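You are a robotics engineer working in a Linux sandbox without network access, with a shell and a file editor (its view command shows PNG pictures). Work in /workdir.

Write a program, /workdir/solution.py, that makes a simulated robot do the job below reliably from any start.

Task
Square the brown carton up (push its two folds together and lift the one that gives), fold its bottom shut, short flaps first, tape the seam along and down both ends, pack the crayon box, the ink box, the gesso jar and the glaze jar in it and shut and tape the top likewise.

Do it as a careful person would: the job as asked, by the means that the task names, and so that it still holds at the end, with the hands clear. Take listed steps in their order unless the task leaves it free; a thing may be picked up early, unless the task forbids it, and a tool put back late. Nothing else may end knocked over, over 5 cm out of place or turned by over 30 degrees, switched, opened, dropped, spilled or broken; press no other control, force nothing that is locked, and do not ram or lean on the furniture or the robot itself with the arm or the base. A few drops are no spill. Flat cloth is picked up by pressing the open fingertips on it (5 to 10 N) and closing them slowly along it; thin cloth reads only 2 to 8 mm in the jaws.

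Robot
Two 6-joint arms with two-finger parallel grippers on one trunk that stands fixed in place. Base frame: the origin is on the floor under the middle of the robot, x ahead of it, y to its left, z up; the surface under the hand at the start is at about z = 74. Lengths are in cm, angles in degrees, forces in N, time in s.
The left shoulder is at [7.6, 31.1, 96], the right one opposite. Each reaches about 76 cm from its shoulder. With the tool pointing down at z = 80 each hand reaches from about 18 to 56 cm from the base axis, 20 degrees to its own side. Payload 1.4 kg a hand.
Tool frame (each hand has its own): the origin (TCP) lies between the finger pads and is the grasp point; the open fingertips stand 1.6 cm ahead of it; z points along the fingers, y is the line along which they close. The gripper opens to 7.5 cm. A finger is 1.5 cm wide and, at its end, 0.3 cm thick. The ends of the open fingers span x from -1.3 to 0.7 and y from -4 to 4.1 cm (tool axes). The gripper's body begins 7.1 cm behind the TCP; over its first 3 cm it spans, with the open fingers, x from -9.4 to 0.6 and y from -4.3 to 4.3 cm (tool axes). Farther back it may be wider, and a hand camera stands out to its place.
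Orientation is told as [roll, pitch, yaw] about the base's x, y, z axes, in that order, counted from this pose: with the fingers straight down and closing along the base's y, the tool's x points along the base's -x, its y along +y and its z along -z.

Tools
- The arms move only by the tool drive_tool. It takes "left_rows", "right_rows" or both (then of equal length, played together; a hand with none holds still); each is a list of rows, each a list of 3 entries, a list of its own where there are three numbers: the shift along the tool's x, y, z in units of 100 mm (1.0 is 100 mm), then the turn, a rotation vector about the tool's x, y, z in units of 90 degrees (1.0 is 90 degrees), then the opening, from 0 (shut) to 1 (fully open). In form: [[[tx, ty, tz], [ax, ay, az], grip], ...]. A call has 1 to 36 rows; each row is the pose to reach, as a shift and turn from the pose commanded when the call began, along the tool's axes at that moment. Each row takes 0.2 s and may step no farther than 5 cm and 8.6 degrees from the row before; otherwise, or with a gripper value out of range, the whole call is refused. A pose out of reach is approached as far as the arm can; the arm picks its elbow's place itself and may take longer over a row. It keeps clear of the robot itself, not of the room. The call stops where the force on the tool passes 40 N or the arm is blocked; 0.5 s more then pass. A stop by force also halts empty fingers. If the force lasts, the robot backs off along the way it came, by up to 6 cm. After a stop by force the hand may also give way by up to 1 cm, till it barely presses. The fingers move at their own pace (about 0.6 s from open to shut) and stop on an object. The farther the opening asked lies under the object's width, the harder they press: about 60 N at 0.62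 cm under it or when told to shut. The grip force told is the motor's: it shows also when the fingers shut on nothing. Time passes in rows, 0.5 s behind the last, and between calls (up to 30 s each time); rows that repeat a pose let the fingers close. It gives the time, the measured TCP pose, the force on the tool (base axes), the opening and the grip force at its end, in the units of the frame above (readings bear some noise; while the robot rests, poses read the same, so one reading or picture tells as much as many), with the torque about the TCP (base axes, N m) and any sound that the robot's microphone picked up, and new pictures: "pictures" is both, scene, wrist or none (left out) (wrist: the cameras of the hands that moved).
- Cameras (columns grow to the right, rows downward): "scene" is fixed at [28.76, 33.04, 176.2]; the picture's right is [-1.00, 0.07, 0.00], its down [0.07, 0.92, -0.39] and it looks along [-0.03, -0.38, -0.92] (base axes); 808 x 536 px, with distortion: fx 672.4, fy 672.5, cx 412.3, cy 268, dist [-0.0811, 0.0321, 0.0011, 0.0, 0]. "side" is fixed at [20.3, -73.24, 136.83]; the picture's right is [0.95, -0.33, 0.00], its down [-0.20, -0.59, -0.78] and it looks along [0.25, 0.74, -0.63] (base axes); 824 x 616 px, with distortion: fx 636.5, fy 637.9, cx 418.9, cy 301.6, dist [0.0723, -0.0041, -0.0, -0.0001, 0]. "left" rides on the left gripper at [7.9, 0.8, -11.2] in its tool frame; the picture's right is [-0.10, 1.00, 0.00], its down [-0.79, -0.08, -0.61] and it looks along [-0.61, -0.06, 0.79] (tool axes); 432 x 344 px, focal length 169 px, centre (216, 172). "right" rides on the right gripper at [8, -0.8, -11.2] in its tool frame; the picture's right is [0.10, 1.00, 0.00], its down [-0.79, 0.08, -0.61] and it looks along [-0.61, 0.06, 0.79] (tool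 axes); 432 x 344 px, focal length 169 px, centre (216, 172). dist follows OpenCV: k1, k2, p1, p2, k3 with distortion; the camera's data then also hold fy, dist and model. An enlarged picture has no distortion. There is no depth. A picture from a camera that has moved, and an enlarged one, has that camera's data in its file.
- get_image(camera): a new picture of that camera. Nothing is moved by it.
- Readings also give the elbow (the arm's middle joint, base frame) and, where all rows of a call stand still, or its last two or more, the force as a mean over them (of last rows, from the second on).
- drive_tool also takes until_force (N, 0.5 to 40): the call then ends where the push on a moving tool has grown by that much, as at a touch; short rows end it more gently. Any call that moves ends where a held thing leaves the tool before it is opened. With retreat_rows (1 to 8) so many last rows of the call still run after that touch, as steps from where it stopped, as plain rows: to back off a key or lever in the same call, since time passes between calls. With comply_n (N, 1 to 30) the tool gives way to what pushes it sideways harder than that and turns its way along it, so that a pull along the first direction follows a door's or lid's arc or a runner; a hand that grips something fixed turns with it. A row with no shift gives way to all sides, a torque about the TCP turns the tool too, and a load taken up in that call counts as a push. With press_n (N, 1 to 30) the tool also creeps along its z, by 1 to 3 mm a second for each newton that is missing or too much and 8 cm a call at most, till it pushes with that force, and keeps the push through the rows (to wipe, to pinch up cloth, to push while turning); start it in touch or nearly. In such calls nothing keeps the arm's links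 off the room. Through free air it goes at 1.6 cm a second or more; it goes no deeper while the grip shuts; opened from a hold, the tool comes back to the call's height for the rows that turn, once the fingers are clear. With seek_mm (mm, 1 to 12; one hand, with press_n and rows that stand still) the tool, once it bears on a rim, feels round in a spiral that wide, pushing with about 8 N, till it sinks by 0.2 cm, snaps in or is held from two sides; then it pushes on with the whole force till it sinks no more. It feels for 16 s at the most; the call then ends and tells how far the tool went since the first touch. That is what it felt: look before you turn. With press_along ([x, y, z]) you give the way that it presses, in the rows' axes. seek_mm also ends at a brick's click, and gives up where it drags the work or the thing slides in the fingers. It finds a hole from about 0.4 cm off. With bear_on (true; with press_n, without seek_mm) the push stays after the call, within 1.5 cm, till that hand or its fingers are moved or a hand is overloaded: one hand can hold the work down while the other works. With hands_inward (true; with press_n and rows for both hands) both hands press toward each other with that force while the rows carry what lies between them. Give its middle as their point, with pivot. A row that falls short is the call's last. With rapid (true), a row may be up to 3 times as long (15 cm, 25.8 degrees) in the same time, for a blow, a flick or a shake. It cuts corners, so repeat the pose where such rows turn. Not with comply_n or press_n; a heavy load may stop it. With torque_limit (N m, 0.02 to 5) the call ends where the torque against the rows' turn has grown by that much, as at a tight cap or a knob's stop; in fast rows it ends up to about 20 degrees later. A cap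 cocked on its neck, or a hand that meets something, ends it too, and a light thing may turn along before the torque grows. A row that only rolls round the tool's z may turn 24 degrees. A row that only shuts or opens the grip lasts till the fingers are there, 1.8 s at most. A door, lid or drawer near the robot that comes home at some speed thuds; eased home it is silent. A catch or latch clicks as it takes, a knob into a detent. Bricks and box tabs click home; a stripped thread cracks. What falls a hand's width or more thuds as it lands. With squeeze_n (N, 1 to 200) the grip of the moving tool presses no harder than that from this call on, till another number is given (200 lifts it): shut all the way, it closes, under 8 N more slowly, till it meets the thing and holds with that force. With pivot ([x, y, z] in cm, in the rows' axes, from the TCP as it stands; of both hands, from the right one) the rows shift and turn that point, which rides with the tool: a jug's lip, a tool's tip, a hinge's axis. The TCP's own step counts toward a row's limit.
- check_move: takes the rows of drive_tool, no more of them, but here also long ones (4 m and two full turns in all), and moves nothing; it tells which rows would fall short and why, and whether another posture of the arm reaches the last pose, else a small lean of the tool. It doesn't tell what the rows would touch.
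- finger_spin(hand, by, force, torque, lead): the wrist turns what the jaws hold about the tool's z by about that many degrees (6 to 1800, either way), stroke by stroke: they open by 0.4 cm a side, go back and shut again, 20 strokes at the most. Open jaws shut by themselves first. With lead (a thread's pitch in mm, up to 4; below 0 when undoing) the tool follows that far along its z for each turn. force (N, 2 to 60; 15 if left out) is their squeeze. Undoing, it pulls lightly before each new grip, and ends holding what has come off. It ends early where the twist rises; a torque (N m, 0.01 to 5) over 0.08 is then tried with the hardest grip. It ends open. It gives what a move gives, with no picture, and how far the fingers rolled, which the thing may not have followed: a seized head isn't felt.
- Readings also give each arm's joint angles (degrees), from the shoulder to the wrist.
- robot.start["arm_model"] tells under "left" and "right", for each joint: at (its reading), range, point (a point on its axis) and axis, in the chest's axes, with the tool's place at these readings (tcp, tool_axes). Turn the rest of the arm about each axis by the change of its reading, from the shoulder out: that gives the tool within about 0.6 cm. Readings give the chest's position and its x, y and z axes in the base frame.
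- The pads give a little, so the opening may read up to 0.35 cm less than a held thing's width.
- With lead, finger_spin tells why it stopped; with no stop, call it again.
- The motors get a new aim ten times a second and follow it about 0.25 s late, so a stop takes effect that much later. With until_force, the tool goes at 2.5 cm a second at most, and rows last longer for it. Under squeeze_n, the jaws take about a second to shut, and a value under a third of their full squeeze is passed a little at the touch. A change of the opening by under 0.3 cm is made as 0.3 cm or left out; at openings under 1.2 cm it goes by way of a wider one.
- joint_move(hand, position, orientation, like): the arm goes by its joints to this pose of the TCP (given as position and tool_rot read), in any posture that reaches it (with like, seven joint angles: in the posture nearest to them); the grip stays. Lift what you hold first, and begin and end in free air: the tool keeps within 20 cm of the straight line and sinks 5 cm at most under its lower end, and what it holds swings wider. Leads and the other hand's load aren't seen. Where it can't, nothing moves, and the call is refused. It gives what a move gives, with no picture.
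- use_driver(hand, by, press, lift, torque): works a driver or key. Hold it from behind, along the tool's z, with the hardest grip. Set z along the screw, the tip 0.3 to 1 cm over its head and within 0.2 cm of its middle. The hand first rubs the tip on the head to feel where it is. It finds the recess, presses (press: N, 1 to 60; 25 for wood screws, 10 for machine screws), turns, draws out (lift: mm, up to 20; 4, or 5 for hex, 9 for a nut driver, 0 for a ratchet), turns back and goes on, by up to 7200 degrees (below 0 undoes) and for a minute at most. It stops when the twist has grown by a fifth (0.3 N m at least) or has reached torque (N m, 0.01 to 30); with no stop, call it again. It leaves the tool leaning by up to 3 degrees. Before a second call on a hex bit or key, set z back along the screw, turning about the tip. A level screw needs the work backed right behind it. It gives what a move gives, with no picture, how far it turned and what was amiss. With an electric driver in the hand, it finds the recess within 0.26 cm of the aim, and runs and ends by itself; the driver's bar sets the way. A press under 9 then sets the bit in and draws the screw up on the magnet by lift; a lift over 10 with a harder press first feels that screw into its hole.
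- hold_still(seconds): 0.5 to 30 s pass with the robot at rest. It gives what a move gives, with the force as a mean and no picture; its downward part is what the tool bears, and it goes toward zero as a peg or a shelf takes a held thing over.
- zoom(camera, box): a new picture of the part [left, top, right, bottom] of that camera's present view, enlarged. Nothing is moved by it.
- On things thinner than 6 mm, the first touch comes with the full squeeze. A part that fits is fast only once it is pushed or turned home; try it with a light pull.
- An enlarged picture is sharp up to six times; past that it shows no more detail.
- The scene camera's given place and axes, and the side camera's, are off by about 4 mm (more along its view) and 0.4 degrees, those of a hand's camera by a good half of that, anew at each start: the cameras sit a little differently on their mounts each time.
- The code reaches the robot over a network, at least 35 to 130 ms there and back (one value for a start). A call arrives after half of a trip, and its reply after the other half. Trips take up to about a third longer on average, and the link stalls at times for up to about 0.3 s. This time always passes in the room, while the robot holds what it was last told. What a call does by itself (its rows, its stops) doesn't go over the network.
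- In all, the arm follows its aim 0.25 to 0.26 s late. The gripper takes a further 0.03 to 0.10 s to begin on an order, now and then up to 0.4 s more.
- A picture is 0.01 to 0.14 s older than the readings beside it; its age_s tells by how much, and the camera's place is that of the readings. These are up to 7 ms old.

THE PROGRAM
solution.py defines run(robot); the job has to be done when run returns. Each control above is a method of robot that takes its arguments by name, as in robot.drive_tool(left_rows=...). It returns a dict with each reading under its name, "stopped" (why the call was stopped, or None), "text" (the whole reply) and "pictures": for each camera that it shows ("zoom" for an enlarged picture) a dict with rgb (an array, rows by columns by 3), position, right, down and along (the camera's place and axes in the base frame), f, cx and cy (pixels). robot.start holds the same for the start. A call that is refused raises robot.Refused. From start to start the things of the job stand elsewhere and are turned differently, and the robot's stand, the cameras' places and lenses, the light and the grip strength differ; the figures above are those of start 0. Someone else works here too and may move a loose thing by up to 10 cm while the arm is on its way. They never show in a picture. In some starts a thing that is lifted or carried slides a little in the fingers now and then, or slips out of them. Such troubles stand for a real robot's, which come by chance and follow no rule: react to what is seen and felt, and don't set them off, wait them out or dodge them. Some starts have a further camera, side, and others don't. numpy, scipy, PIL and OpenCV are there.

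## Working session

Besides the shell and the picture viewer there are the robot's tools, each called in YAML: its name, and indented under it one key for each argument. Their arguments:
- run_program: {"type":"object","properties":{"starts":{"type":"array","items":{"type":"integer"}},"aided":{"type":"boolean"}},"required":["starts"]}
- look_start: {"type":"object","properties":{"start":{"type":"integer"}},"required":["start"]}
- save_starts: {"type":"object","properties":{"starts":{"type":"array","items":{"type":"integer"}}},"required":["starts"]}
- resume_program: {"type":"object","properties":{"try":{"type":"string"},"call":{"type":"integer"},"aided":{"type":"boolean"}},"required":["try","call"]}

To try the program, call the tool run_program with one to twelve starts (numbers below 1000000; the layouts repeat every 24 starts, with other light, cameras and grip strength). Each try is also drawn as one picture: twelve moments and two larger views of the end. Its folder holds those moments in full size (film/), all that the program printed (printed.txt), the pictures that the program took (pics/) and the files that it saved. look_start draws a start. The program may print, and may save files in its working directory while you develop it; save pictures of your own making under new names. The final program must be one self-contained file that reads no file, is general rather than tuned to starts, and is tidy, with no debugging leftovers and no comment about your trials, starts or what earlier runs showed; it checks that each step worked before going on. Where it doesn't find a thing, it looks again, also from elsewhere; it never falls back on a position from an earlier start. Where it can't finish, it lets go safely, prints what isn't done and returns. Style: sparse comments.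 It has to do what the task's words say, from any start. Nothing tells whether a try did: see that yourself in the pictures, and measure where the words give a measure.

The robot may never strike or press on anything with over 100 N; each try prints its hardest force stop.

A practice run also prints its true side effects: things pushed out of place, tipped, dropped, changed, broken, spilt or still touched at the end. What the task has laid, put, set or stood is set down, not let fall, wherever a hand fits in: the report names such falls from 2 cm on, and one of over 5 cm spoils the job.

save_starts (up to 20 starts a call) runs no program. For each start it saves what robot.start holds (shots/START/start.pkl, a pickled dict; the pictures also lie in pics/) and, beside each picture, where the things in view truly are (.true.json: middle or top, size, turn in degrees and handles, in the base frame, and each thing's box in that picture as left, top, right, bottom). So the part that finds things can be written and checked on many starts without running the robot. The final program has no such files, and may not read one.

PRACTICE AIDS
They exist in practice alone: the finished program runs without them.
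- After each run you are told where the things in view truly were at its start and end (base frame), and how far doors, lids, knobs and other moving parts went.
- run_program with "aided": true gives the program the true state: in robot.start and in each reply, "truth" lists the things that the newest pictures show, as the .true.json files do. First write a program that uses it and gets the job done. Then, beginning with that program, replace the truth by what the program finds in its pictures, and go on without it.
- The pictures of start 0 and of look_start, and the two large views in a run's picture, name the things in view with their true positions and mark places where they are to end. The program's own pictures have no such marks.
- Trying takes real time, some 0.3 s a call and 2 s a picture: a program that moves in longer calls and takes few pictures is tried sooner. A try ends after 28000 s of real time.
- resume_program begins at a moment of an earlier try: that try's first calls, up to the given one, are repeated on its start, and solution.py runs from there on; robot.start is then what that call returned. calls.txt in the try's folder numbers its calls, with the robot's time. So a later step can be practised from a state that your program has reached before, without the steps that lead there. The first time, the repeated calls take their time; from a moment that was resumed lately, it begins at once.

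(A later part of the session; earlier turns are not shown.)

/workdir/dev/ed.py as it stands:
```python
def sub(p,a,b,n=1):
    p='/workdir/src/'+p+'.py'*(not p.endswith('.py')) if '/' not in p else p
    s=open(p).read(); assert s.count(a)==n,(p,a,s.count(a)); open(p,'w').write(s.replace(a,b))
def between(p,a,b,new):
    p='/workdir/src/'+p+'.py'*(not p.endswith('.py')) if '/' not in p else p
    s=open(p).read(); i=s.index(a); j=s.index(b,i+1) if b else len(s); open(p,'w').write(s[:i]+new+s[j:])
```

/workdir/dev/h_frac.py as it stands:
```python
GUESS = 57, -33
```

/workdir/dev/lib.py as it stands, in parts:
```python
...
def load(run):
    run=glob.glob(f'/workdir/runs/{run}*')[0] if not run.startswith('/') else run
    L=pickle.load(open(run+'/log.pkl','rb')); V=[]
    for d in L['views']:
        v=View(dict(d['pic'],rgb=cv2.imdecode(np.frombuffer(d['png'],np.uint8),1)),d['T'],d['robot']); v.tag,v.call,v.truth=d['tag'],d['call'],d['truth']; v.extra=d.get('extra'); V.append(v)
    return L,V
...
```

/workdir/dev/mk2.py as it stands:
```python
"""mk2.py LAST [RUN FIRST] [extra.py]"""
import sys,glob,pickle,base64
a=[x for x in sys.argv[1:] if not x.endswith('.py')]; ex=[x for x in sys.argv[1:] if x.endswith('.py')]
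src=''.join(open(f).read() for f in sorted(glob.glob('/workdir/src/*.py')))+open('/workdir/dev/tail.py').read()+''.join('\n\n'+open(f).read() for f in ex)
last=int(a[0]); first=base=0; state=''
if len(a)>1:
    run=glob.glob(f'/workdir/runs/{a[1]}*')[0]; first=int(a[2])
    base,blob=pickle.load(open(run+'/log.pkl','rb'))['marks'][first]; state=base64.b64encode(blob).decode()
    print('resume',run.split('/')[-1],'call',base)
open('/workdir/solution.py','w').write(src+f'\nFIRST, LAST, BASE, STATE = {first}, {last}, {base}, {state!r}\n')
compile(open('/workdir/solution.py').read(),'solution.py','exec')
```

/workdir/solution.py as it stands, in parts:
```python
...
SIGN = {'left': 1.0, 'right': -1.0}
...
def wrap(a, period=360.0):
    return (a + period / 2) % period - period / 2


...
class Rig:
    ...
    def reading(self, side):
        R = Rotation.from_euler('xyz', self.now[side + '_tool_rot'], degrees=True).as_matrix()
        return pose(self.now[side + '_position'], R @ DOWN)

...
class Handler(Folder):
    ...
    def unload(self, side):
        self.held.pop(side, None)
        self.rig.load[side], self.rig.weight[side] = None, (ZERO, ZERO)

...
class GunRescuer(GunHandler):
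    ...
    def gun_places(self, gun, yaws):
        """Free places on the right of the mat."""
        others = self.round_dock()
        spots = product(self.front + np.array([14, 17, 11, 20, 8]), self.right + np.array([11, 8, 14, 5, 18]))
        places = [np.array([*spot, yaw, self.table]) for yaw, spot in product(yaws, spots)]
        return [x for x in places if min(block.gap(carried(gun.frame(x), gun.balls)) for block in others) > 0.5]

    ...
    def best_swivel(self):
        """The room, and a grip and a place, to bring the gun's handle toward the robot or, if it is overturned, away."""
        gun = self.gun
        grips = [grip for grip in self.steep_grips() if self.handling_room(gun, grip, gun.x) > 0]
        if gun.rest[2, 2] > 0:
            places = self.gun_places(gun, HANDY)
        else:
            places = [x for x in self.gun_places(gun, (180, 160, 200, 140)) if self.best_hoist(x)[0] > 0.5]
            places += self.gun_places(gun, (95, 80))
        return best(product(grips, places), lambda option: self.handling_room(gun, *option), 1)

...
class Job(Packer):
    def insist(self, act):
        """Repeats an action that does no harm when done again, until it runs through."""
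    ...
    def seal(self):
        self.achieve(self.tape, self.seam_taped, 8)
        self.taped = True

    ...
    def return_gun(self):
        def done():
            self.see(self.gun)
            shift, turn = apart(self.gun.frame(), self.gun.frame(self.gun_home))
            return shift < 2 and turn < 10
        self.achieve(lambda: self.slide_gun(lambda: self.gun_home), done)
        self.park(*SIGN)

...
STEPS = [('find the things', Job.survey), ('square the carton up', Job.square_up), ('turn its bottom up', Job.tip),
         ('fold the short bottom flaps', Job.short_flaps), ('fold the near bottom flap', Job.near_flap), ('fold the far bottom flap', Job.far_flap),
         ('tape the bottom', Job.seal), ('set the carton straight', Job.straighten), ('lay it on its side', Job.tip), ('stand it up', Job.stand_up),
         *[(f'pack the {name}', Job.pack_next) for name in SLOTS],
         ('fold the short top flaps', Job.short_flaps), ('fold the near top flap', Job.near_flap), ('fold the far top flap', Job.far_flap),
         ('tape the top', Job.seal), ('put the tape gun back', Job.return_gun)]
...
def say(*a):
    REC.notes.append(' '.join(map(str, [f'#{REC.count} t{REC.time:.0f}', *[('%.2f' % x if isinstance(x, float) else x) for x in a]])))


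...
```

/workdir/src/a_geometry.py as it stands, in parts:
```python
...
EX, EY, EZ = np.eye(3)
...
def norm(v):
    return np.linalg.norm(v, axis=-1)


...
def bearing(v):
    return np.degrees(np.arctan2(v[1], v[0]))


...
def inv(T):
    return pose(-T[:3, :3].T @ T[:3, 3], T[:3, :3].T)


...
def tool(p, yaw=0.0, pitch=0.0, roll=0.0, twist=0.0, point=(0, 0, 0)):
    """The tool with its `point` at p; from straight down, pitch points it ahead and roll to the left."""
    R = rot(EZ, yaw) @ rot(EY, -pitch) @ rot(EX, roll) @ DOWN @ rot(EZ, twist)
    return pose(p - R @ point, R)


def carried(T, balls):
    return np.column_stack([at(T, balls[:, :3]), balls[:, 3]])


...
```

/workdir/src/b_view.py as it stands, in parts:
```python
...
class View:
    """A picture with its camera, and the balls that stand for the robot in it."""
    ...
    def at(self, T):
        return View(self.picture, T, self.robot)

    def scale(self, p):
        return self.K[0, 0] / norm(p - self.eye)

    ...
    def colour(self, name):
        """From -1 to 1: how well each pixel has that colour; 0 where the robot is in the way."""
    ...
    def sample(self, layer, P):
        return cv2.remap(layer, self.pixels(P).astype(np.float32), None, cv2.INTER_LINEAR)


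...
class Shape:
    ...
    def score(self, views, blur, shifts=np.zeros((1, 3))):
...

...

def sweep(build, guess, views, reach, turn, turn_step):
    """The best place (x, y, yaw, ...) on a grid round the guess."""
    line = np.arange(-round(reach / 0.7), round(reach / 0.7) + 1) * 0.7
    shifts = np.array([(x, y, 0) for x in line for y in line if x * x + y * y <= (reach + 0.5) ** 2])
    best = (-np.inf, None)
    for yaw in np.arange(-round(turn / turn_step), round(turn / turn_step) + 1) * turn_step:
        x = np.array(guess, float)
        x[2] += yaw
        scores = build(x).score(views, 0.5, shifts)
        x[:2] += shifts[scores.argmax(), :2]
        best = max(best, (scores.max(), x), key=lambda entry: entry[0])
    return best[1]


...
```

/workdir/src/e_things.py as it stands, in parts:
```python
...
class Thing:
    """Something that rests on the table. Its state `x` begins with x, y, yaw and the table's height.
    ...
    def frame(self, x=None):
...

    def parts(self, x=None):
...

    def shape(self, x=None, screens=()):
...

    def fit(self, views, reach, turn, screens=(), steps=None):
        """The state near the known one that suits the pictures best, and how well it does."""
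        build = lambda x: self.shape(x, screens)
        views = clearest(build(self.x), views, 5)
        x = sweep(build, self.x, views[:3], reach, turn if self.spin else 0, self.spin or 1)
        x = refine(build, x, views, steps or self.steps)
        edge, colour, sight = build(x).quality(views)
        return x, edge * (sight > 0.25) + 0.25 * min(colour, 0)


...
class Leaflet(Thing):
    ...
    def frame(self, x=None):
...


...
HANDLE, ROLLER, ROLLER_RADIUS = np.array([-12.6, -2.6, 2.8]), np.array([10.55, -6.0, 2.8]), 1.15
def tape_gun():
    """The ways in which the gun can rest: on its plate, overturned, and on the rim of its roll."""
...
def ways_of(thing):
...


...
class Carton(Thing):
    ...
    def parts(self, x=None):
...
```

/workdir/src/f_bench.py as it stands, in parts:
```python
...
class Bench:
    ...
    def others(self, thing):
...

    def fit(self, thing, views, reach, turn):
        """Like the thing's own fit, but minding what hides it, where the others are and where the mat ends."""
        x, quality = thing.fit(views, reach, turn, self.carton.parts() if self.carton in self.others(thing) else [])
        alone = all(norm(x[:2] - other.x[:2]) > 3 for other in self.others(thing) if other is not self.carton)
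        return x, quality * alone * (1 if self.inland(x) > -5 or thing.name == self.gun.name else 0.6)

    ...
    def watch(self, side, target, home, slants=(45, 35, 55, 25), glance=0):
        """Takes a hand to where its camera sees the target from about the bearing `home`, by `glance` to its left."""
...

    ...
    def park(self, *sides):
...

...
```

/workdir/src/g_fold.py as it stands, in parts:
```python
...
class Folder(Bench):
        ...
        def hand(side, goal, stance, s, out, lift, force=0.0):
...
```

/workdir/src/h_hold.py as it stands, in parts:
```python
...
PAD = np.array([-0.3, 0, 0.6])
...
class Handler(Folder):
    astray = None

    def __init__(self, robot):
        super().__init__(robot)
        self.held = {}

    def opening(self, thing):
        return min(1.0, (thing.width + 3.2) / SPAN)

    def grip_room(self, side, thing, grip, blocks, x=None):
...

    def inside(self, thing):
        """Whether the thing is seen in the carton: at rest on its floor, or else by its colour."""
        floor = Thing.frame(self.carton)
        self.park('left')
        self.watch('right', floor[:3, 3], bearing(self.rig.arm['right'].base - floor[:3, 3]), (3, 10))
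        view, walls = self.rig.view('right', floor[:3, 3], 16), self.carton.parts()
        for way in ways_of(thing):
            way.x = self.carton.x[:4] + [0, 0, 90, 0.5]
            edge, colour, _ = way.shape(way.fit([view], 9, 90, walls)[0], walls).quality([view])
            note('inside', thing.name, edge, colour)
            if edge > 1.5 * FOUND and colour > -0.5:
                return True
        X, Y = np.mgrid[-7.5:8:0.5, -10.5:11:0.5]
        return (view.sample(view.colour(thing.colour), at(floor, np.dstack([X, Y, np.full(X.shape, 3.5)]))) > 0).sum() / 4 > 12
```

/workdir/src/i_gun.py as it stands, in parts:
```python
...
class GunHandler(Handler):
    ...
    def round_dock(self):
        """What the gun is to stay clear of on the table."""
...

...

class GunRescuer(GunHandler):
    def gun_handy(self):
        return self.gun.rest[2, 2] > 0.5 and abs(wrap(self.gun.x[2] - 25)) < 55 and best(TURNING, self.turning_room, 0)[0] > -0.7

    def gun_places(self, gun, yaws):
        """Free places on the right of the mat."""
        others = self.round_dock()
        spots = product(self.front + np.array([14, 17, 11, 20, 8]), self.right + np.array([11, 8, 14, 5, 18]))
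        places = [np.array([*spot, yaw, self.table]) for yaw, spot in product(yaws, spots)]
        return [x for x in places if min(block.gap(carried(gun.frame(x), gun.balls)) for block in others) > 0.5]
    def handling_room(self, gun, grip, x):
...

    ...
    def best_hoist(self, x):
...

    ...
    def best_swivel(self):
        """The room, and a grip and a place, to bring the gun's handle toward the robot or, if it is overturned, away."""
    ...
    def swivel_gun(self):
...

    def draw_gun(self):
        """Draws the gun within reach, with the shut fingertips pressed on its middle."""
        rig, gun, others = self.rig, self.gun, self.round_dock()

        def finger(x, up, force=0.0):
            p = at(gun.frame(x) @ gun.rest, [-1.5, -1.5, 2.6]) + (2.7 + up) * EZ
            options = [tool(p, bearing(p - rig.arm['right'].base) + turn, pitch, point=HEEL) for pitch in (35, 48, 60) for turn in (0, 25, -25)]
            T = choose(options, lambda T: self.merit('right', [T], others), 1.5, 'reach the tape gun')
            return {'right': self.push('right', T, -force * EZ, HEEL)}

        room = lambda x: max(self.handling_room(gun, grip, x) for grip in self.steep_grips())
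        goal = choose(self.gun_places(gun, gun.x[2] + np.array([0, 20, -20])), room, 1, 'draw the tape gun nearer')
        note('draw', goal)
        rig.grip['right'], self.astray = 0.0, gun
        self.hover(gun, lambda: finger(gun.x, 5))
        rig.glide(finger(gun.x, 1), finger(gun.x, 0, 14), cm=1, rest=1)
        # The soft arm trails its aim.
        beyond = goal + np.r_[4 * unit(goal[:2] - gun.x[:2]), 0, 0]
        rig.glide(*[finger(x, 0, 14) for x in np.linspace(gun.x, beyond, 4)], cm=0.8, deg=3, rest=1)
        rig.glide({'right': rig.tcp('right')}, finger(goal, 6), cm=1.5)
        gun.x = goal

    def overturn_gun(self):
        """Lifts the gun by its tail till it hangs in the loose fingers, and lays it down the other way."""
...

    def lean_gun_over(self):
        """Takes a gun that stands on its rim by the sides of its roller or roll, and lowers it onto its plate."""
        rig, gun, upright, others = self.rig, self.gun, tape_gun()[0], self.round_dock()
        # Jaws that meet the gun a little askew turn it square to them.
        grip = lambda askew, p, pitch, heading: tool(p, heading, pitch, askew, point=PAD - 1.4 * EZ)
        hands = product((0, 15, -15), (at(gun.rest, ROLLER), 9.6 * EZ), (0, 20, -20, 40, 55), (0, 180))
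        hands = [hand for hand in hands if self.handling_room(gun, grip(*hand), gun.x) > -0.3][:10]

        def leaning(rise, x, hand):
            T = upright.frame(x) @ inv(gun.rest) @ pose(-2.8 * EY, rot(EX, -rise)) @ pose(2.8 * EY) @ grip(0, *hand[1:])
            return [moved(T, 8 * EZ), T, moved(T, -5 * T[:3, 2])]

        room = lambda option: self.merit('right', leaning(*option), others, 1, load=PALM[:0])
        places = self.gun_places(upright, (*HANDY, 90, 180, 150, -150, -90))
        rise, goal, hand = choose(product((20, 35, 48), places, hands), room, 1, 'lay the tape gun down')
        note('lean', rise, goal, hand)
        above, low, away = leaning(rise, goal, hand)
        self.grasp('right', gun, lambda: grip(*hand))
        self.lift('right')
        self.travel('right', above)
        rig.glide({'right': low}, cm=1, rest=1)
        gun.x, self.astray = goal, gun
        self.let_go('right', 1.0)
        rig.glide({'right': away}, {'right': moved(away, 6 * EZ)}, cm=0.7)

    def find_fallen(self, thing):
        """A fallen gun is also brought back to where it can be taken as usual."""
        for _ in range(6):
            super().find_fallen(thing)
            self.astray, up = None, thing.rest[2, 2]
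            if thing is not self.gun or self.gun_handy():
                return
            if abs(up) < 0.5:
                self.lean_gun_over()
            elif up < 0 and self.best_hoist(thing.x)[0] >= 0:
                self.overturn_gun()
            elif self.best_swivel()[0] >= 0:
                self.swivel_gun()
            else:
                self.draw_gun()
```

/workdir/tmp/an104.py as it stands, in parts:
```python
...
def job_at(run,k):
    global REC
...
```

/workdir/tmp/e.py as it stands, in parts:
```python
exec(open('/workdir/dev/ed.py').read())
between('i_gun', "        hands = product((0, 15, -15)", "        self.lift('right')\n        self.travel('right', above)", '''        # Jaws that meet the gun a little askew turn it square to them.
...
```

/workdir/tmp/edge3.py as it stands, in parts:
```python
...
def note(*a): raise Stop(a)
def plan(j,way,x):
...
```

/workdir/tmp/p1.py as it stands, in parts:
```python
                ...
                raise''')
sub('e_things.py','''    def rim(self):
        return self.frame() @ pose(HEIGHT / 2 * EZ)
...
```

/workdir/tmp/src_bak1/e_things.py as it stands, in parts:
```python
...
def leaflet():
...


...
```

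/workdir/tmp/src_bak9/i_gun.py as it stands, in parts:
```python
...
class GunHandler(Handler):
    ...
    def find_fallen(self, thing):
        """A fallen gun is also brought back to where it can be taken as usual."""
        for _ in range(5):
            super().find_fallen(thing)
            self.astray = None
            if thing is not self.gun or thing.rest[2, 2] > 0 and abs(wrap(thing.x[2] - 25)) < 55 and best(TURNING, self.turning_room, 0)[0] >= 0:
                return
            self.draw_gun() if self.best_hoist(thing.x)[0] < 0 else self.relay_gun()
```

```bash
cd /workdir; cp -r src tmp/src_bak11; python3 - <<'E'
exec(open('/workdir/dev/ed.py').read())
sub('b_view','''    def scale(self, p):''','''    def without(self, balls):
        return View(self.picture, self.T, np.vstack([self.robot, balls]))

    def scale(self, p):''')
sub('b_view','''def sweep(build, guess, views, reach, turn, turn_step):
    """The best place (x, y, yaw, ...) on a grid round the guess."""''','''def sweep(build, guess, views, reach, turn, turn_step, taken):
    """The best place (x, y, yaw, ...) on a grid round the guess, apart from the places that are taken."""''')
sub('b_view','''    best = (-np.inf, None)
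    for yaw in''','''    best, crowding = (-np.inf, None), sum(norm(guess[:2] + shifts[:, :2] - place) < 3.5 for place in taken)
    for yaw in''')
sub('b_view','''scores = build(x).score(views, 0.5, shifts)''','''scores = build(x).score(views, 0.5, shifts) - crowding''')
sub('e_things','''screens=(), steps=None):''','''screens=(), steps=None, taken=()):''')
sub('e_things','''self.spin or 1)''','''self.spin or 1, taken)''')
sub('f_bench','''        x, quality = thing.fit(views, reach, turn, self.carton.parts() if self.carton in self.others(thing) else [])
        alone = all(norm(x[:2] - other.x[:2]) > 3 for other in self.others(thing) if other is not self.carton)
''','''        taken = [other.x[:2] for other in self.others(thing) if other is not self.carton]
        x, quality = thing.fit(views, reach, turn, self.carton.parts() if self.carton in self.others(thing) else [], taken=taken)
        alone = all(norm(x[:2] - place) > 3 for place in taken)
''')
s=open('/workdir/src/h_hold.py').read()
i=s.index('    def inside(self, thing):')
s=s[:i]+'''    def inside(self, thing):
        """Whether the thing is seen in the carton, by its colour or its outline, beside what is packed already."""
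        floor, walls, fits = Thing.frame(self.carton), self.carton.parts(), []
        self.park('left')
        self.watch('right', floor[:3, 3], bearing(self.rig.arm['right'].base - floor[:3, 3]), (3, 10))
        view = self.rig.view('right', floor[:3, 3], 16).without(carried(floor, self.contents))
        for way in ways_of(thing):
            way.x = self.carton.x[:4] + [0, 0, 90, 0.5]
            way.x = way.fit([view], 9, 90, walls)[0]
            edge, _, sight = way.shape(screens=walls).quality([view])
            fits.append((edge * (sight > 0.3), way))
        edge, way = max(fits, key=lambda entry: entry[0])
        X, Y = np.mgrid[-7.5:8:0.5, -10.5:11:0.5]
        area = (view.sample(view.colour(thing.colour), at(floor, np.dstack([X, Y, np.full(X.shape, 3.5)]))) > 0).sum() / 4
        note('inside', thing.name, edge, area)
        if area > 3 or edge > 0.72:
            self.contents = np.vstack([self.contents, carried(inv(floor) @ way.frame(), way.balls + [0, 0, 0, 0.6])])
            return True
        return False
'''
s=s.replace('''        self.held = {}
''','''        self.held, self.contents = {}, np.zeros((0, 4))
''')
open('/workdir/src/h_hold.py','w').write(s)
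E
grep -n "sweep(" src/*.py; cat > tmp/t611.py <<'E'
exec(open('/workdir/tmp/an104.py').read().split("if __name__")[0])
j=job_at('091_start611',12); L,V=load('091_start611')
views=[v for v in V if 363<=v.call<=365]
thing=j.loose[0]; print(thing.name,[t.x for t in j.loose])
for way in ways_of(thing):
    way.x=np.array([38.75,5.55,0,73.9]); print(j.fit(way,views,14,90))
E
python3 tmp/t611.py; grep -n "def thaw" -A28 dev/tail.py
```

```text
src/b_view.py:189:def sweep(build, guess, views, reach, turn, turn_step, taken):
src/e_things.py:32:        x = sweep(build, self.x, views[:3], reach, turn if self.spin else 0, self.spin or 1, taken)
gesso jar [array([38.65,  5.5 ,  0.  , 73.9 ]), array([39.  , 13.75,  0.  , 73.9 ])]
(array([38.3 , -4.45,  0.  , 73.9 ]), 0.5320394278831877)
(array([ 27.65,   4.1 , -13.  ,  73.9 ]), 0.10899900318927634)
55:def thaw(o, memo, fresh):
56-    if isinstance(o, tuple) and o and isinstance(o[0], str) and o[0][0] == '$':
57-        if o[0] == '$robot': return REC
58-        if o[0] == '$view': return View(dict(o[1], rgb=np.zeros(o[2], np.uint8)))
59-        if o[0] == '$ref': return memo[o[1]]
60-        cls = Job if o[1] == 'Job' else type(fresh[o[3]['name']]) if 'name' in o[3] else globals()[o[1]]
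61-        obj = memo[o[2]] = cls.__new__(cls)
62-        if 'name' in o[3]: obj.__dict__.update(fresh[o[3]['name']].__dict__)
63-        obj.__dict__.update({k: thaw(v, memo, fresh) for k, v in o[3].items() if not ('name' in o[3] and k in ('steps',))})
64-        return obj
65-    if isinstance(o, dict): return {k: thaw(v, memo, fresh) for k, v in o.items()}
66-    if isinstance(o, list): return [thaw(v, memo, fresh) for v in o]
67-    return o
68-
69-
70-def true_state(thing):
71-    T = REC.truth
72-    if thing.name == 'carton':
73-        out = []
74-        if 'left wall' in T and 'right wall' in T:
75-            a, b = (np.array(T[n]['centre']) for n in ('left wall', 'right wall'))
76-            out += ['true', (a + b) / 2, 'axis', np.array(T['left wall']['axis']), 'age', REC.count - min(T['left wall']['call'], T['right wall']['call'])]
77-        if 'left wall' in T: out += ['corner', T['left wall']['now']]
78-        if 'brown carton' in T: out += ['yaw', T['brown carton']['yaw'], 'tilt', T['brown carton']['tilt']]
79-        out += [{n.replace(' flap', ''): int(t['now']) for n, t in T.items() if 'flap' in n and abs(t['now']) > 3}]
80-        return out
81-    t = T.get({'tape gun': 'red tape gun'}.get(thing.name, thing.name))
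82-    if not t: return []
83-    if thing.name == 'tape gun': return ['handle', at(thing.frame(), HANDLE)[:2], 'true', np.array(t['handles'][0]), t['yaw'], t.get('tilt')]
```

```bash
cd /workdir; python3 - <<'E'
exec(open('/workdir/dev/ed.py').read())
sub('h_hold','''        self.held, self.contents = {}, np.zeros((0, 4))
''','''        self.held = {}
''')
sub('h_hold','''    astray = None
''','''    astray, contents = None, np.zeros((0, 4))
''')
E
cat > tmp/t608.py <<'E'
exec(open('/workdir/tmp/an104.py').read().split("if __name__")[0])
j=job_at('091_start608',6); g=j.gun; j.gun_home=g.x.copy()
print(j.front,j.right,j.leaflet.x,j.carton.x,g.x)
vars(g).update(vars(tape_gun()[2])); g.x=np.array([68.86,-47.02,104,73.6])
print('roller',at(g.frame()@g.rest,ROLLER),'handle',at(g.frame()@g.rest,HANDLE))
grip = lambda askew, p, pitch, heading: tool(p, heading, pitch, askew, point=PAD - 1.4 * EZ)
for name,p in (('roller',at(g.rest,ROLLER)),('roll',9.6*EZ),('side',np.array([3.0,0,8.3]))):
    for askew in (0,15,-15,30,-30,45,-45,60,-60):
        out=[]
        for pitch in (0,20,-20,40,55):
            for heading in (0,180):
                out.append('%5.1f'%j.handling_room(g,grip(askew,p,pitch,heading),g.x))
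        print(name,askew,*out)
E
python3 tmp/t608.py; grep -n "^def tool" -A8 src/*.py; cat src/c_rig.py | sed -n 1,260p
```

```text
38.0 -63.0 [ 69.35 -26.8   -0.15  73.6 ] [ 46.   -22.1   49.85  73.6   89.8   42.    70.    42.    74.  ] [ 59.55 -54.95   0.2   73.6 ]
roller [ 67.   -39.55  88.33] handle [ 71.93 -59.34  76.86]
roller 0 -37.0 -46.4 -51.1 -37.1 -28.1 -59.9 -67.4 -28.0 -80.9 -21.3
roller 15 -60.5 -29.7 -73.8 -20.6 -50.0 -38.5 -89.1 -11.1 -101.1  -4.1
roller -15 -20.3 -69.6 -29.8 -58.3 -11.6 -82.3 -42.9 -49.6 -56.6 -46.2
roller 30 -82.9 -14.0 -94.4  -6.0 -74.4 -21.4 -107.6  -3.9 -117.7  -5.5
roller -30  -4.7 -92.1 -12.7 -83.0  -3.8 -102.9 -20.9 -77.3 -27.6 -76.8
roller 45 -103.1  -0.5 -112.0  -3.1 -96.8  -5.2 -122.5  -4.5 -130.4  -5.5
roller -45  -3.1 -112.5  -0.0 -105.9  -5.7 -120.7   0.7 -102.2  -4.8 -102.1
roller 60 -119.9  -1.9 -126.0  -3.6 -115.8   0.5 -133.2  -4.2 -138.8  -3.9
roller -60  -2.6 -129.7  -0.1 -125.4  -4.4 -134.9   0.6 -122.9   0.5 -122.3
roll 0 -40.3 -52.8 -57.0 -40.3 -29.1 -69.3 -77.8 -28.5 -94.5 -19.9
roll 15 -62.4 -36.4 -79.6 -24.2 -48.5 -48.6 -99.1 -12.5 -114.1  -3.5
roll -15 -23.9 -74.6 -36.2 -59.2 -13.0 -91.8 -53.8 -47.9 -71.1 -41.7
roll 30 -85.7 -21.1 -100.5 -10.5 -74.4 -31.6 -117.3  -0.7 -130.2  -3.2
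roll -30  -8.8 -97.9 -19.3 -85.1  -2.2 -112.7 -30.9 -76.1 -42.8 -73.7
roll 45 -107.3  -7.8 -118.8   0.6 -99.1 -15.4 -132.1  -0.4 -142.3  -0.7
roll -45  -1.1 -119.8   0.1 -110.3  -2.8 -131.1 -11.4 -104.5 -16.8 -103.8
roll 60 -125.9  -0.0 -133.6  -0.0 -120.9  -0.0 -142.9  -0.0 -150.1  -0.0
roll -60  -1.0 -138.9  -0.0 -132.7  -2.5 -146.3  -0.0 -128.8  -0.0 -127.8
side 0 -35.4 -46.7 -50.2 -35.4 -25.5 -61.6 -69.7 -24.9 -85.9 -17.5
side 15 -57.3 -30.3 -73.1 -19.3 -45.1 -41.5 -91.4  -8.8 -106.0  -4.8
side -15 -19.0 -68.3 -30.1 -54.5  -9.4 -84.3 -45.5 -44.7 -62.1 -39.9
side 30 -80.8 -15.2 -94.3  -5.6 -71.0 -24.8 -110.2  -2.7 -122.6  -5.4
side -30  -1.8 -91.8 -13.5 -80.4  -4.3 -105.6 -23.8 -73.0 -34.1 -71.9
side 45 -102.5  -0.6 -113.1  -0.6 -95.5  -9.2 -125.6  -1.4 -135.4  -2.8
side -45  -2.4 -113.9  -0.6 -105.4  -2.4 -124.4  -5.1 -100.7  -9.6 -100.7
side 60 -121.4  -0.0 -128.4  -0.0 -117.1  -0.0 -137.1  -1.3 -144.0  -0.6
side -60  -2.3 -133.1  -0.1 -127.6  -2.0 -140.1   0.0 -124.3  -0.5 -123.8
src/a_geometry.py:102:def tool(p, yaw=0.0, pitch=0.0, roll=0.0, twist=0.0, point=(0, 0, 0)):
src/a_geometry.py-103-    """The tool with its `point` at p; from straight down, pitch points it ahead and roll to the left."""
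src/a_geometry.py-104-    R = rot(EZ, yaw) @ rot(EY, -pitch) @ rot(EX, roll) @ DOWN @ rot(EZ, twist)
src/a_geometry.py-105-    return pose(p - R @ point, R)
src/a_geometry.py-106-
src/a_geometry.py-107-
src/a_geometry.py-108-def carried(T, balls):
src/a_geometry.py-109-    return np.column_stack([at(T, balls[:, :3]), balls[:, 3]])
src/a_geometry.py-110-
# ---------------------------------------------------------------- moving and looking

TRUNK = [Block(np.eye(4), [-8, -46, 0], [16.4, 46, 86]), Block(np.eye(4), [-8, -3.5, 0], [-1.5, 3.5, 200])]
PARK = {'left': tool([22, 58, 100], 40, 20), 'right': tool([22, -55, 100], -40, 20)}
BOWS = sorted(product((0, -4, 4), range(-12, 13, 3), (0, 3, 6, 10)), key=norm)


def between(last, station, count):
    return [{side: blend(last[side], T, (i + 1) / count) for side, T in station.items()} for i in range(count)]


def spaced(last, stations, cm, deg):
    """Steps of at most that size from the hands' last poses through the stations."""
    steps = []
    for station in stations:
        steps += between(last, station, int((np.array([apart(last[side], T) for side, T in station.items()]) / [cm, deg]).max()) + 1)
        last = station
    return steps


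class Rig:
    """The robot, spoken to in calibrated poses."""

    def __init__(self, robot):
        self.robot, self.now = robot, robot.start
        self.arm = {side: Arm(side) for side in SIGN}
        self.sent = {side: self.reading(side) for side in SIGN}
        self.grip = {side: min(1.0, self.width(side) / SPAN) for side in SIGN}
        self.load, self.weight, self.aims = dict.fromkeys(SIGN), dict.fromkeys(SIGN, (ZERO, ZERO)), {}
        self.adrift, self.stop = set(), {}
        self.lens = {camera: View(robot.start['pictures'][camera]) for camera in ('scene', *SIGN)}
        self.mount = {side: inv(self.sent[side]) @ self.lens[side].T for side in SIGN}
        self.scene_error = np.eye(4)
        self.heard = ''

    def reading(self, side):
        R = Rotation.from_euler('xyz', self.now[side + '_tool_rot'], degrees=True).as_matrix()
        return pose(self.now[side + '_position'], R @ DOWN)

    def tcp(self, side):
        return self.arm[side].from_readings(self.reading(side), self.sent[side])

    def aim(self, side):
        return self.aims[side] if side in self.aims else self.tcp(side)

    def width(self, side):
        return self.now[side + '_grip_width']

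    def balls(self, side, loaded=True):
        arm = self.arm[side]
        return arm.balls(arm.joints(self.tcp(side)), min(1.0, self.width(side) / SPAN), self.load[side] if loaded else None)

    def play(self, steps, **options):
        """Sends the hands through their poses, a step to a row, bearing what they carry."""
        told = [{side: self.arm[side].to_readings(self.arm[side].pushing(T, self.weight[side])) for side, T in step.items()} for step in steps]
        told, self.heard = spaced(self.sent, told, 4.9, 8.5), ''
        while told:
            batch, told = told[:36], told[36:]
            rows = {side + '_rows': [[(D[:3, 3] / 10).tolist(), (rotvec(D[:3, :3]) / 90).tolist(), float(self.grip[side])]
                                     for D in (inv(self.sent[side]) @ step[side] for step in batch)] for side in batch[0]}
            try:
                self.now = self.robot.drive_tool(pictures='none', **rows, **options)
            except self.robot.Refused as refusal:
                raise Trouble(f'a move was refused: {refusal}')
            self.heard += str(self.now.get('heard') or '')
            self.stop.update({side: self.tcp(side) for side in SIGN if self.now['stopped'] or self.width(side) > 1})
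            short = np.zeros(2)
            if self.now['stopped'] or 'out of reach' in self.now['text']:
                short = np.array(re.findall(r'short by ([\d.]+) cm and ([\d.]+) deg', self.now['text']) or [(9, 9)], float)
                self.adrift = set(SIGN)
            if self.now['stopped'] or (short > [1, 3]).any():
                self.sent.update({side: self.reading(side) for side in batch[0]})
                self.aims.update({side: self.tcp(side) for side in batch[0]})
                raise Trouble(f'a move was cut short: {self.now["stopped"] or "out of reach"}')
            self.sent.update(batch[-1])
        self.aims.update(steps[-1])

    def glide(self, *stations, cm=2.5, deg=6.0, rest=0, **options):
        """Straight moves through the stations, each a pose for one hand or both."""
        for station in stations:
            for side, T in station.items():
                if self.arm[side].margin(self.arm[side].joints(T)) < 0:
                    raise Trouble(f'a pose is out of reach of the {side} arm')
        steps = [{side: self.aim(side) for side in SIGN}]
        for step in spaced(steps[0], stations, cm, deg):
            # A stretched arm has to swing its elbow far for a short step, and would stray if it hurried.
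            last = steps[-1]
            swing = max(abs(self.arm[side].joints(T) - self.arm[side].joints(last[side]))[:3].max() for side, T in step.items())
            steps += between(last, step, int(swing / (4 * cm)) + 1)
        self.play(steps[1:] + steps[-1:] * rest, **options)

    def settle(self, poses, points, within=0.07):
        """Corrects the aims until each hand's point stands where its pose has it. Returns the corrections."""
        trims = dict.fromkeys(poses, ZERO)
        for _ in range(6):
            self.glide({side: moved(T, trims[side]) for side, T in poses.items()}, cm=1.0, rest=1)
            misses = {side: at(T, points[side]) - at(self.tcp(side), points[side]) for side, T in poses.items()}
            if all(abs(miss[2]) < within and norm(miss) < 3 * within for miss in misses.values()):
                break
            trims = {side: np.clip(trims[side] + 0.8 * misses[side], -1.2, 1.2) for side in poses}
        return trims

    def jaws(self, side, grip, **options):
        self.grip[side] = grip
        self.play([{side: self.aim(side)}] * 2, **options)
        return self.width(side)

    def wait(self, seconds):
        self.now = self.robot.hold_still(seconds=seconds)

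    def clearance(self, side, q, blocks, other=None, grip=None, load=None):
        balls = self.arm[side].balls(q, self.grip[side] if grip is None else grip, self.load[side] if load is None else load)
        gaps = [block.gap(balls) for block in blocks] + [block.gap(balls[:-5]) - 1 for block in TRUNK]
        return min(gaps + ([] if other is None else [ball_gap(balls, other) - 1.5]))

    def low_way(self, side, start, goal, bow):
        """Postures that turn the hand as the joints would by themselves, but keep its load on a flat arc."""
        arm, point, shares = self.arm[side], self.weight[side][1], np.linspace(0, 1, 9)
        poses = [arm.place(start + s * (goal - start)) for s in shares]
        arc = np.linspace(at(poses[0], point), at(poses[-1], point), 9) + np.outer(np.minimum(1.4 * sin(180 * shares), 1), bow)
        return [arm.joints(moved(T, p - at(T, point))) for T, p in zip(poses, arc)]

    def route(self, side, start, goal, blocks):
        """Postures that lead round the blocks and the other arm."""
        arm, other = self.arm[side], self.balls(OTHER[side]) + [0, 0, 0, 3.5]
        room = lambda q: self.clearance(side, q, blocks, other)
        ends = [(q, room(q)) for q in (start, goal)]
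        need = lambda q: min([3.0] + [gap - 0.3 + 0.06 * norm(q - end) for end, gap in ends])

        def free(a, b):
            shares = np.linspace(0, 1, int(abs(b - a).max() / 2.5) + 2)[1:]
            return all(room(q) >= need(q) for q in a + np.outer(shares, b - a))

        if free(start, goal):
            return [start, goal]
        for bow in BOWS * (self.load[side] is not None):
            way = self.low_way(side, start, goal, bow)
            if min(map(arm.margin, way[1:-1])) > 8 and all(room(q) >= need(q) for q in way) and all(map(free, way, way[1:])):
                note('low', bow)
                return way
        random, trees = np.random.default_rng(0), ([[start]], [[goal]])
        for attempt in range(1500):
            tree, far = trees[attempt % 2], trees[1 - attempt % 2]
            q = start + (goal - start) * random.random() + random.normal(size=6) * min(45, 10 + attempt / 4)
            branch = min(tree, key=lambda b: norm(b[-1] - q))
            q = branch[-1] + (q - branch[-1]) * min(1, 40 / norm(q - branch[-1]))
            if arm.margin(q) > 5 and free(branch[-1], q):
                tree.append(branch + [q])
                link = min(far, key=lambda b: norm(b[-1] - q))
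                if free(q, link[-1]):
                    way = (tree[-1] + link[::-1])[::1 if attempt % 2 == 0 else -1]
                    short, i = way[:1], 0
                    while i < len(way) - 1:
                        i = next(j for j in range(len(way) - 1, i, -1) if j == i + 1 or free(way[i], way[j]))
                        short.append(way[i])
                    return short
        raise Trouble(f'the {side} arm finds no free way')

    def travel(self, side, T, blocks, cm=3.8, deg=7.5):
        arm = self.arm[side]
        if arm.margin(arm.joints(T)) < 0:
            raise Trouble(f'a pose is out of reach of the {side} arm')
        way = self.route(side, arm.joints(self.aim(side)), arm.joints(T), blocks)
        path = []
        for a, b in zip(way, way[1:]):
            probe = [arm.place(q) for q in np.linspace(a, b, 11)]
            count = int(10 * (np.array([apart(A, B) for A, B in zip(probe, probe[1:])]) / [cm, deg]).max()) + 1
            path += [arm.place(q) for q in np.linspace(a, b, count + 1)[1:]]
        self.play([{side: T} for T in path + path[-1:]])
        if side in self.adrift:
            self.anchor(side)

    def anchor(self, side):
        """After a stop the pose that the arm was last told is unknown; an absolute move sets it anew."""
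        T = self.sent[side]
        angles = Rotation.from_matrix(T[:3, :3] @ DOWN).as_euler('xyz', degrees=True)
        try:
            self.now = self.robot.joint_move(hand=side, position=T[:3, 3].tolist(), orientation=angles.tolist(),
                                             like=list(self.now[side + '_joint angles']))
            self.adrift.discard(side)
        except self.robot.Refused:
            pass

    def camera_pose(self, camera):
        if camera == 'scene':
            return self.lens[camera].T @ self.scene_error
        return self.tcp(camera) @ self.mount[camera] @ self.arm[camera].mount

    def view(self, camera, target=None, radius=None):
        """A new picture; with a target, enlarged to that radius round it."""
        T = self.camera_pose(camera)
        if target is None:
            picture = self.robot.get_image(camera=camera)['pictures'][camera]
        else:
            whole = self.lens[camera].at(T)
            half = np.clip(radius * whole.scale(target) / whole.size[1], 0.08, 0.5) * whole.size
            middle = np.clip(whole.pixels(target), half, whole.size - half)
            box = np.r_[middle - half, middle + half].astype(int).tolist()
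            picture = self.robot.zoom(camera=camera, box=box)['pictures']['zoom']
        return View(picture, T, np.vstack([self.balls(side, False) for side in SIGN]))
```

```bash
cd /workdir; cat dev/h_rec2.py; echo ----; cat dev/h_frac.py; echo ----; cat dev/h_seal.py; echo ----; sed -n 100,175p dev/tail.py
```

```text
def _go(job):
    rig = job.rig; rig.now = REC.start; rig.sent = {s: rig.reading(s) for s in SIGN}; rig.aims = {}; rig.adrift = set(SIGN)
    rig.grip.update(right=0.0, left=1.0); job.unload('right'); job.gun.x[:2] = GUESS; job.astray = job.gun
    job.insist(job.recover)
    say('TRUE', REC.truth.get('red tape gun'), job.gun.x)
    job.return_gun()
STEPS[7] = ('recover', _go)
----
GUESS = 57, -33
----
def _go(job):
    DROPS.append(FRAC)
    def skip(): del job.take_gun
    job.take_gun = skip
    job.achieve(job.tape, job.seam_taped, 2)
    job.return_gun()
STEPS[7] = ('drop and seal', _go)
----

    def view2(self, camera, *a, **k):
        v = view(self, camera, *a, **k); v.call = REC.count
        if REC.keeping: keep(v, camera)
        return v
    Thing.fit, Bench.see, Rig.view = fit2, see2, view2
    globals()['note'] = lambda *a: say('   .', *[{k: np.round(v, 2) for k, v in x.items()} if isinstance(x, dict) else x for x in a])
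    globals()['print'] = lambda *a: say('PRINT', *a)


def run(robot):
    global REC
    import builtins
    REC = Recorder(robot, BASE)
    instrument()
    if STATE:
        fresh = [Carton(), tape_gun()[0], Leaflet(), *[w[0] for w in goods()]]
        job = thaw(pickle.loads(zlib.decompress(base64.b64decode(STATE))), {}, {t.name: t for t in fresh})
        job.__dict__.setdefault('held', {}); job.rig.__dict__.setdefault('aims', {}); job.rig.__dict__.setdefault('weight', dict.fromkeys(SIGN, (ZERO, ZERO)))
    else:
        job = Job(REC)
    t0 = _time.time()
    try:
        for k in range(FIRST, min(LAST + 1, len(STEPS))):
            REC.marks[k] = (REC.count, zlib.compress(pickle.dumps(freeze(job, {}))))
            REC.keeping = k > 0
            say('==', k, STEPS[k][0])
            STEPS[k][1](job)
            if k == 0: say('table', job.table, 'front', job.front, 'leaflet', job.leaflet.x, *[(t.name[:4], t.x[:3].round(1).tolist()) for t in [job.carton, job.gun] + job.loose])
        REC.marks[k + 1] = (REC.count, zlib.compress(pickle.dumps(freeze(job, {}))))
        if 'extra' in globals(): extra(job)
        builtins.print('ok', REC.count, int(REC.time), int(_time.time() - t0))
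    except Exception as e:
        say(traceback.format_exc()[-900:]); builtins.print('FAILED', k, repr(e))
    finally:
        pickle.dump(dict(log=REC.log, views=REC.views, marks=REC.marks), open('log.pkl', 'wb'))
        open('notes.txt', 'w').write('\n'.join(REC.notes) + '\n')
```

```bash
cd /workdir; python3 - <<'E'
exec(open('/workdir/dev/ed.py').read())
sub('i_gun','''        """Draws the gun within reach, with the shut fingertips pressed on its middle."""
        rig, gun, others = self.rig, self.gun, self.round_dock()

        def finger(x, up, force=0.0):
            p = at(gun.frame(x) @ gun.rest, [-1.5, -1.5, 2.6]) + (2.7 + up) * EZ
''','''        """Draws the gun within reach, with the shut fingertips pressed on its middle. From its rim it may topple."""
        rig, gun, others = self.rig, self.gun, self.round_dock()
        middle = 10.7 * EZ if on_rim(gun) else at(gun.rest, [-1.5, -1.5, 2.6]) + 2.7 * EZ

        def finger(x, up, force=0.0):
            p = at(gun.frame(x), middle + up * EZ)
''')
sub('i_gun','''class GunRescuer(GunHandler):
''','''def on_rim(gun):
    return abs(gun.rest[2, 2]) < 0.5


def rim_grip(askew, p, pitch, heading):
    """Jaws that meet the gun a little askew turn it square to them."""
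    return tool(p, heading, pitch, askew, point=PAD - 1.4 * EZ)


class GunRescuer(GunHandler):
''')
between('i_gun','''    def lean_gun_over(self):''','''        def leaning(''','''    def rim_grips(self):
        gun = self.gun
        hands = product((0, 15, -15), (at(gun.rest, ROLLER), 9.6 * EZ), (0, 20, -20, 40, 55), (0, 180))
        return [hand for hand in hands if self.handling_room(gun, rim_grip(*hand), gun.x) > -0.3][:10]

    def lean_gun_over(self):
        """Takes a gun that stands on its rim by the sides of its roller or roll, and lowers it onto its plate."""
        rig, gun, upright, others = self.rig, self.gun, tape_gun()[0], self.round_dock()

''')
sub('i_gun','''@ grip(0, *hand[1:])''','''@ rim_grip(0, *hand[1:])''')
sub('i_gun','''places, hands), room''','''places, self.rim_grips()), room''')
sub('i_gun','''lambda: grip(*hand))''','''lambda: rim_grip(*hand))''')
between('i_gun','''            self.astray, up = None''','''            else:
                self.draw_gun()''','''            self.astray = None
            if thing is not self.gun or self.gun_handy():
                return
            if on_rim(thing):
                self.lean_gun_over() if self.rim_grips() else self.draw_gun()
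            elif thing.rest[2, 2] < 0 and self.best_hoist(thing.x)[0] >= 0:
                self.overturn_gun()
            elif self.best_swivel()[0] >= 0:
                self.swivel_gun()
''')
E
sed -n '/def rim_grips/,$p' src/i_gun.py
cat > tmp/edge4.py <<'E'
exec(open('/workdir/tmp/edge3.py').read().split("for run in sys.argv")[0])
j=job_at('091_start608',6); j.gun_home=j.gun.x.copy()
for way,x in [(2,(68.86,-47.02,104)),(1,(63,-48.5,104)),(1,(60,-48.5,110)),(1,(56,-49,104)),(2,(56,-49,104))]:
    t0=time.time(); print('  ',way,x,*plan(j,way,x),round(time.time()-t0))
E
python3 tmp/edge4.py
```

```text
    def rim_grips(self):
        gun = self.gun
        hands = product((0, 15, -15), (at(gun.rest, ROLLER), 9.6 * EZ), (0, 20, -20, 40, 55), (0, 180))
        return [hand for hand in hands if self.handling_room(gun, rim_grip(*hand), gun.x) > -0.3][:10]

    def lean_gun_over(self):
        """Takes a gun that stands on its rim by the sides of its roller or roll, and lowers it onto its plate."""
        rig, gun, upright, others = self.rig, self.gun, tape_gun()[0], self.round_dock()

        def leaning(rise, x, hand):
            T = upright.frame(x) @ inv(gun.rest) @ pose(-2.8 * EY, rot(EX, -rise)) @ pose(2.8 * EY) @ rim_grip(0, *hand[1:])
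            return [moved(T, 8 * EZ), T, moved(T, -5 * T[:3, 2])]

        room = lambda option: self.merit('right', leaning(*option), others, 1, load=PALM[:0])
        places = self.gun_places(upright, (*HANDY, 90, 180, 150, -150, -90))
        rise, goal, hand = choose(product((20, 35, 48), places, self.rim_grips()), room, 1, 'lay the tape gun down')
        note('lean', rise, goal, hand)
        above, low, away = leaning(rise, goal, hand)
        self.grasp('right', gun, lambda: rim_grip(*hand))
        self.lift('right')
        self.travel('right', above)
        rig.glide({'right': low}, cm=1, rest=1)
        gun.x, self.astray = goal, gun
        self.let_go('right', 1.0)
        rig.glide({'right': away}, {'right': moved(away, 6 * EZ)}, cm=0.7)

    def find_fallen(self, thing):
        """A fallen gun is also brought back to where it can be taken as usual."""
        for _ in range(6):
            super().find_fallen(thing)
            self.astray = None
            if thing is not self.gun or self.gun_handy():
                return
            if on_rim(thing):
                self.lean_gun_over() if self.rim_grips() else self.draw_gun()
            elif thing.rest[2, 2] < 0 and self.best_hoist(thing.x)[0] >= 0:
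                self.overturn_gun()
            elif self.best_swivel()[0] >= 0:
                self.swivel_gun()
            else:
                self.draw_gun()
   2 (68.86, -47.02, 104) draw[46,-45,124] lean[52,-55,180] draw[49,-52,180] swivel[49,-49,55] OK 2
   1 (63, -48.5, 104) draw[46,-45,104] relay[52,-52,36] OK 1
   1 (60, -48.5, 110) draw[46,-49,90] swivel[49,-45,95] swivel[49,-45,95] swivel[49,-45,95] swivel[49,-45,95] swivel[49,-45,95] 5
   1 (56, -49, 104) draw[46,-45,104] relay[52,-52,36] OK 1
   2 (56, -49, 104) draw[46,-45,124] lean[52,-55,180] draw[49,-52,180] swivel[49,-49,55] OK 2
```

```bash
cd /workdir; python3 - <<'E'
exec(open('/workdir/dev/ed.py').read())
sub('i_gun','''(180, 160, 200, 140)) if self.best_hoist(x)[0] > 0.5]
            places += self.gun_places(gun, (95, 80))''','''(180, 160, 200, 140, 120, 105)) if self.best_hoist(x)[0] > 0.5]
            places += self.gun_places(gun, (95, 80)) * (abs(wrap(gun.x[2] - 90)) > 30)''')
sub('i_gun','''            if on_rim(thing):
                self.lean_gun_over() if self.rim_grips() else self.draw_gun()
            elif thing.rest[2, 2] < 0 and self.best_hoist(thing.x)[0] >= 0:
                self.overturn_gun()
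            elif self.best_swivel()[0] >= 0:''','''            if on_rim(thing) and self.rim_grips():
                self.lean_gun_over()
            elif thing.rest[2, 2] < -0.5 and self.best_hoist(thing.x)[0] >= 0:
                self.overturn_gun()
            elif not on_rim(thing) and self.best_swivel()[0] >= 0:''')
E
python3 tmp/edge4.py; python3 tmp/edge3.py 091_start600 2>&1 | cut -c1-170
cat > dev/h_rec3.py <<'E'
def _go(job):
    rig = job.rig; rig.now = REC.start; rig.sent = {s: rig.reading(s) for s in SIGN}; rig.aims = {}; rig.adrift = set(SIGN)
    rig.grip.update(right=0.0, left=1.0); job.unload('right'); job.gun_home = job.gun.x.copy(); job.gun.x[:2] = GUESS; job.astray = job.gun
    job.insist(job.recover)
    say('TRUE', REC.truth.get('red tape gun'), job.gun.x)
    job.seal()
    job.return_gun()
STEPS[6] = ('recover', _go)
E
echo "GUESS = 62, -40" > dev/h_frac.py
python3 dev/mk2.py 6 091_start608 6 dev/h_frac.py dev/h_rec3.py; sed -i -E 's/^FIRST, LAST, BASE, STATE = 6, 6, [0-9]+,/FIRST, LAST, BASE, STATE = 6, 6, 185,/' solution.py; tail -1 solution.py | cut -c1-60
```

```text
   2 (68.86, -47.02, 104) draw[46,-45,124] lean[52,-55,180] draw[49,-52,180] swivel[49,-49,55] OK 2
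091_start600 23.0 -53.0 [ 36.85 -21.85  34.7 ]
   0 (55, -42, 137) draw[34,-45,137] swivel[40,-42,36] OK 0
   0 (39.4, -42.3, 131) swivel[40,-42,36] OK 0
   0 (55, -44, 180) draw[37,-48,180] swivel[31,-42,36] OK 0
   0 (52, -44, -140) draw[34,-48,-160] draw[34,-48,-160] draw[34,-48,-160] draw[34,-48,-160] draw[34,-48,-160] draw[34,-48,-160] 1
   0 (50, -50, 90) draw the tape gun nearer 0
   0 (50, -45, -60) draw[34,-45,-60] swivel[40,-42,36] OK 0
   0 (58, -50, 20) OK 0
Traceback (most recent call last):
  File "/workdir/tmp/edge3.py", line 20, in <module>
    t0=time.time(); print('  ',way,x,*plan(j,way,x),round(time.time()-t0))
                                      ~~~~^^^^^^^^^
  File "/workdir/tmp/edge3.py", line 9, in plan
    try: j.find_fallen(g); return out+['OK']
         ~~~~~~~~~~~~~^^^
  File "/workdir/src/i_gun.py", line 207, in find_fallen
    elif not on_rim(thing) and self.best_swivel()[0] >= 0:
                               ~~~~~~~~~~~~~~~~^^
  File "/workdir/src/i_gun.py", line 120, in best_swivel
    places += self.gun_places(gun, (95, 80)) * (abs(wrap(gun.x[2] - 90)) > 30)
              ~~~~~~~~~~~~~~~~~~~~~~~~~~~~~~~^~~~~~~~~~~~~~~~~~~~~~~~~~~~~~~~~
TypeError: can't multiply sequence by non-int of type 'numpy.bool'
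resume 091_start608 call 144
FIRST, LAST, BASE, STATE = 6, 6, 185, 'eJzVWXlcE9e3D4SAK+BSrTraceback (most recent call last):
  File "/workdir/tmp/edge4.py", line 4, in <module>
    t0=time.time(); print('  ',way,x,*plan(j,way,x),round(time.time()-t0))
                                      ~~~~^^^^^^^^^
  File "<string>", line 9, in plan
  File "/workdir/src/i_gun.py", line 207, in find_fallen
    elif not on_rim(thing) and self.best_swivel()[0] >= 0:
                               ~~~~~~~~~~~~~~~~^^
  File "/workdir/src/i_gun.py", line 120, in best_swivel
    places += self.gun_places(gun, (95, 80)) * (abs(wrap(gun.x[2] - 90)) > 30)
              ~~~~~~~~~~~~~~~~~~~~~~~~~~~~~~~^~~~~~~~~~~~~~~~~~~~~~~~~~~~~~~~~
TypeError: can't multiply sequence by non-int of type 'numpy.bool'
```

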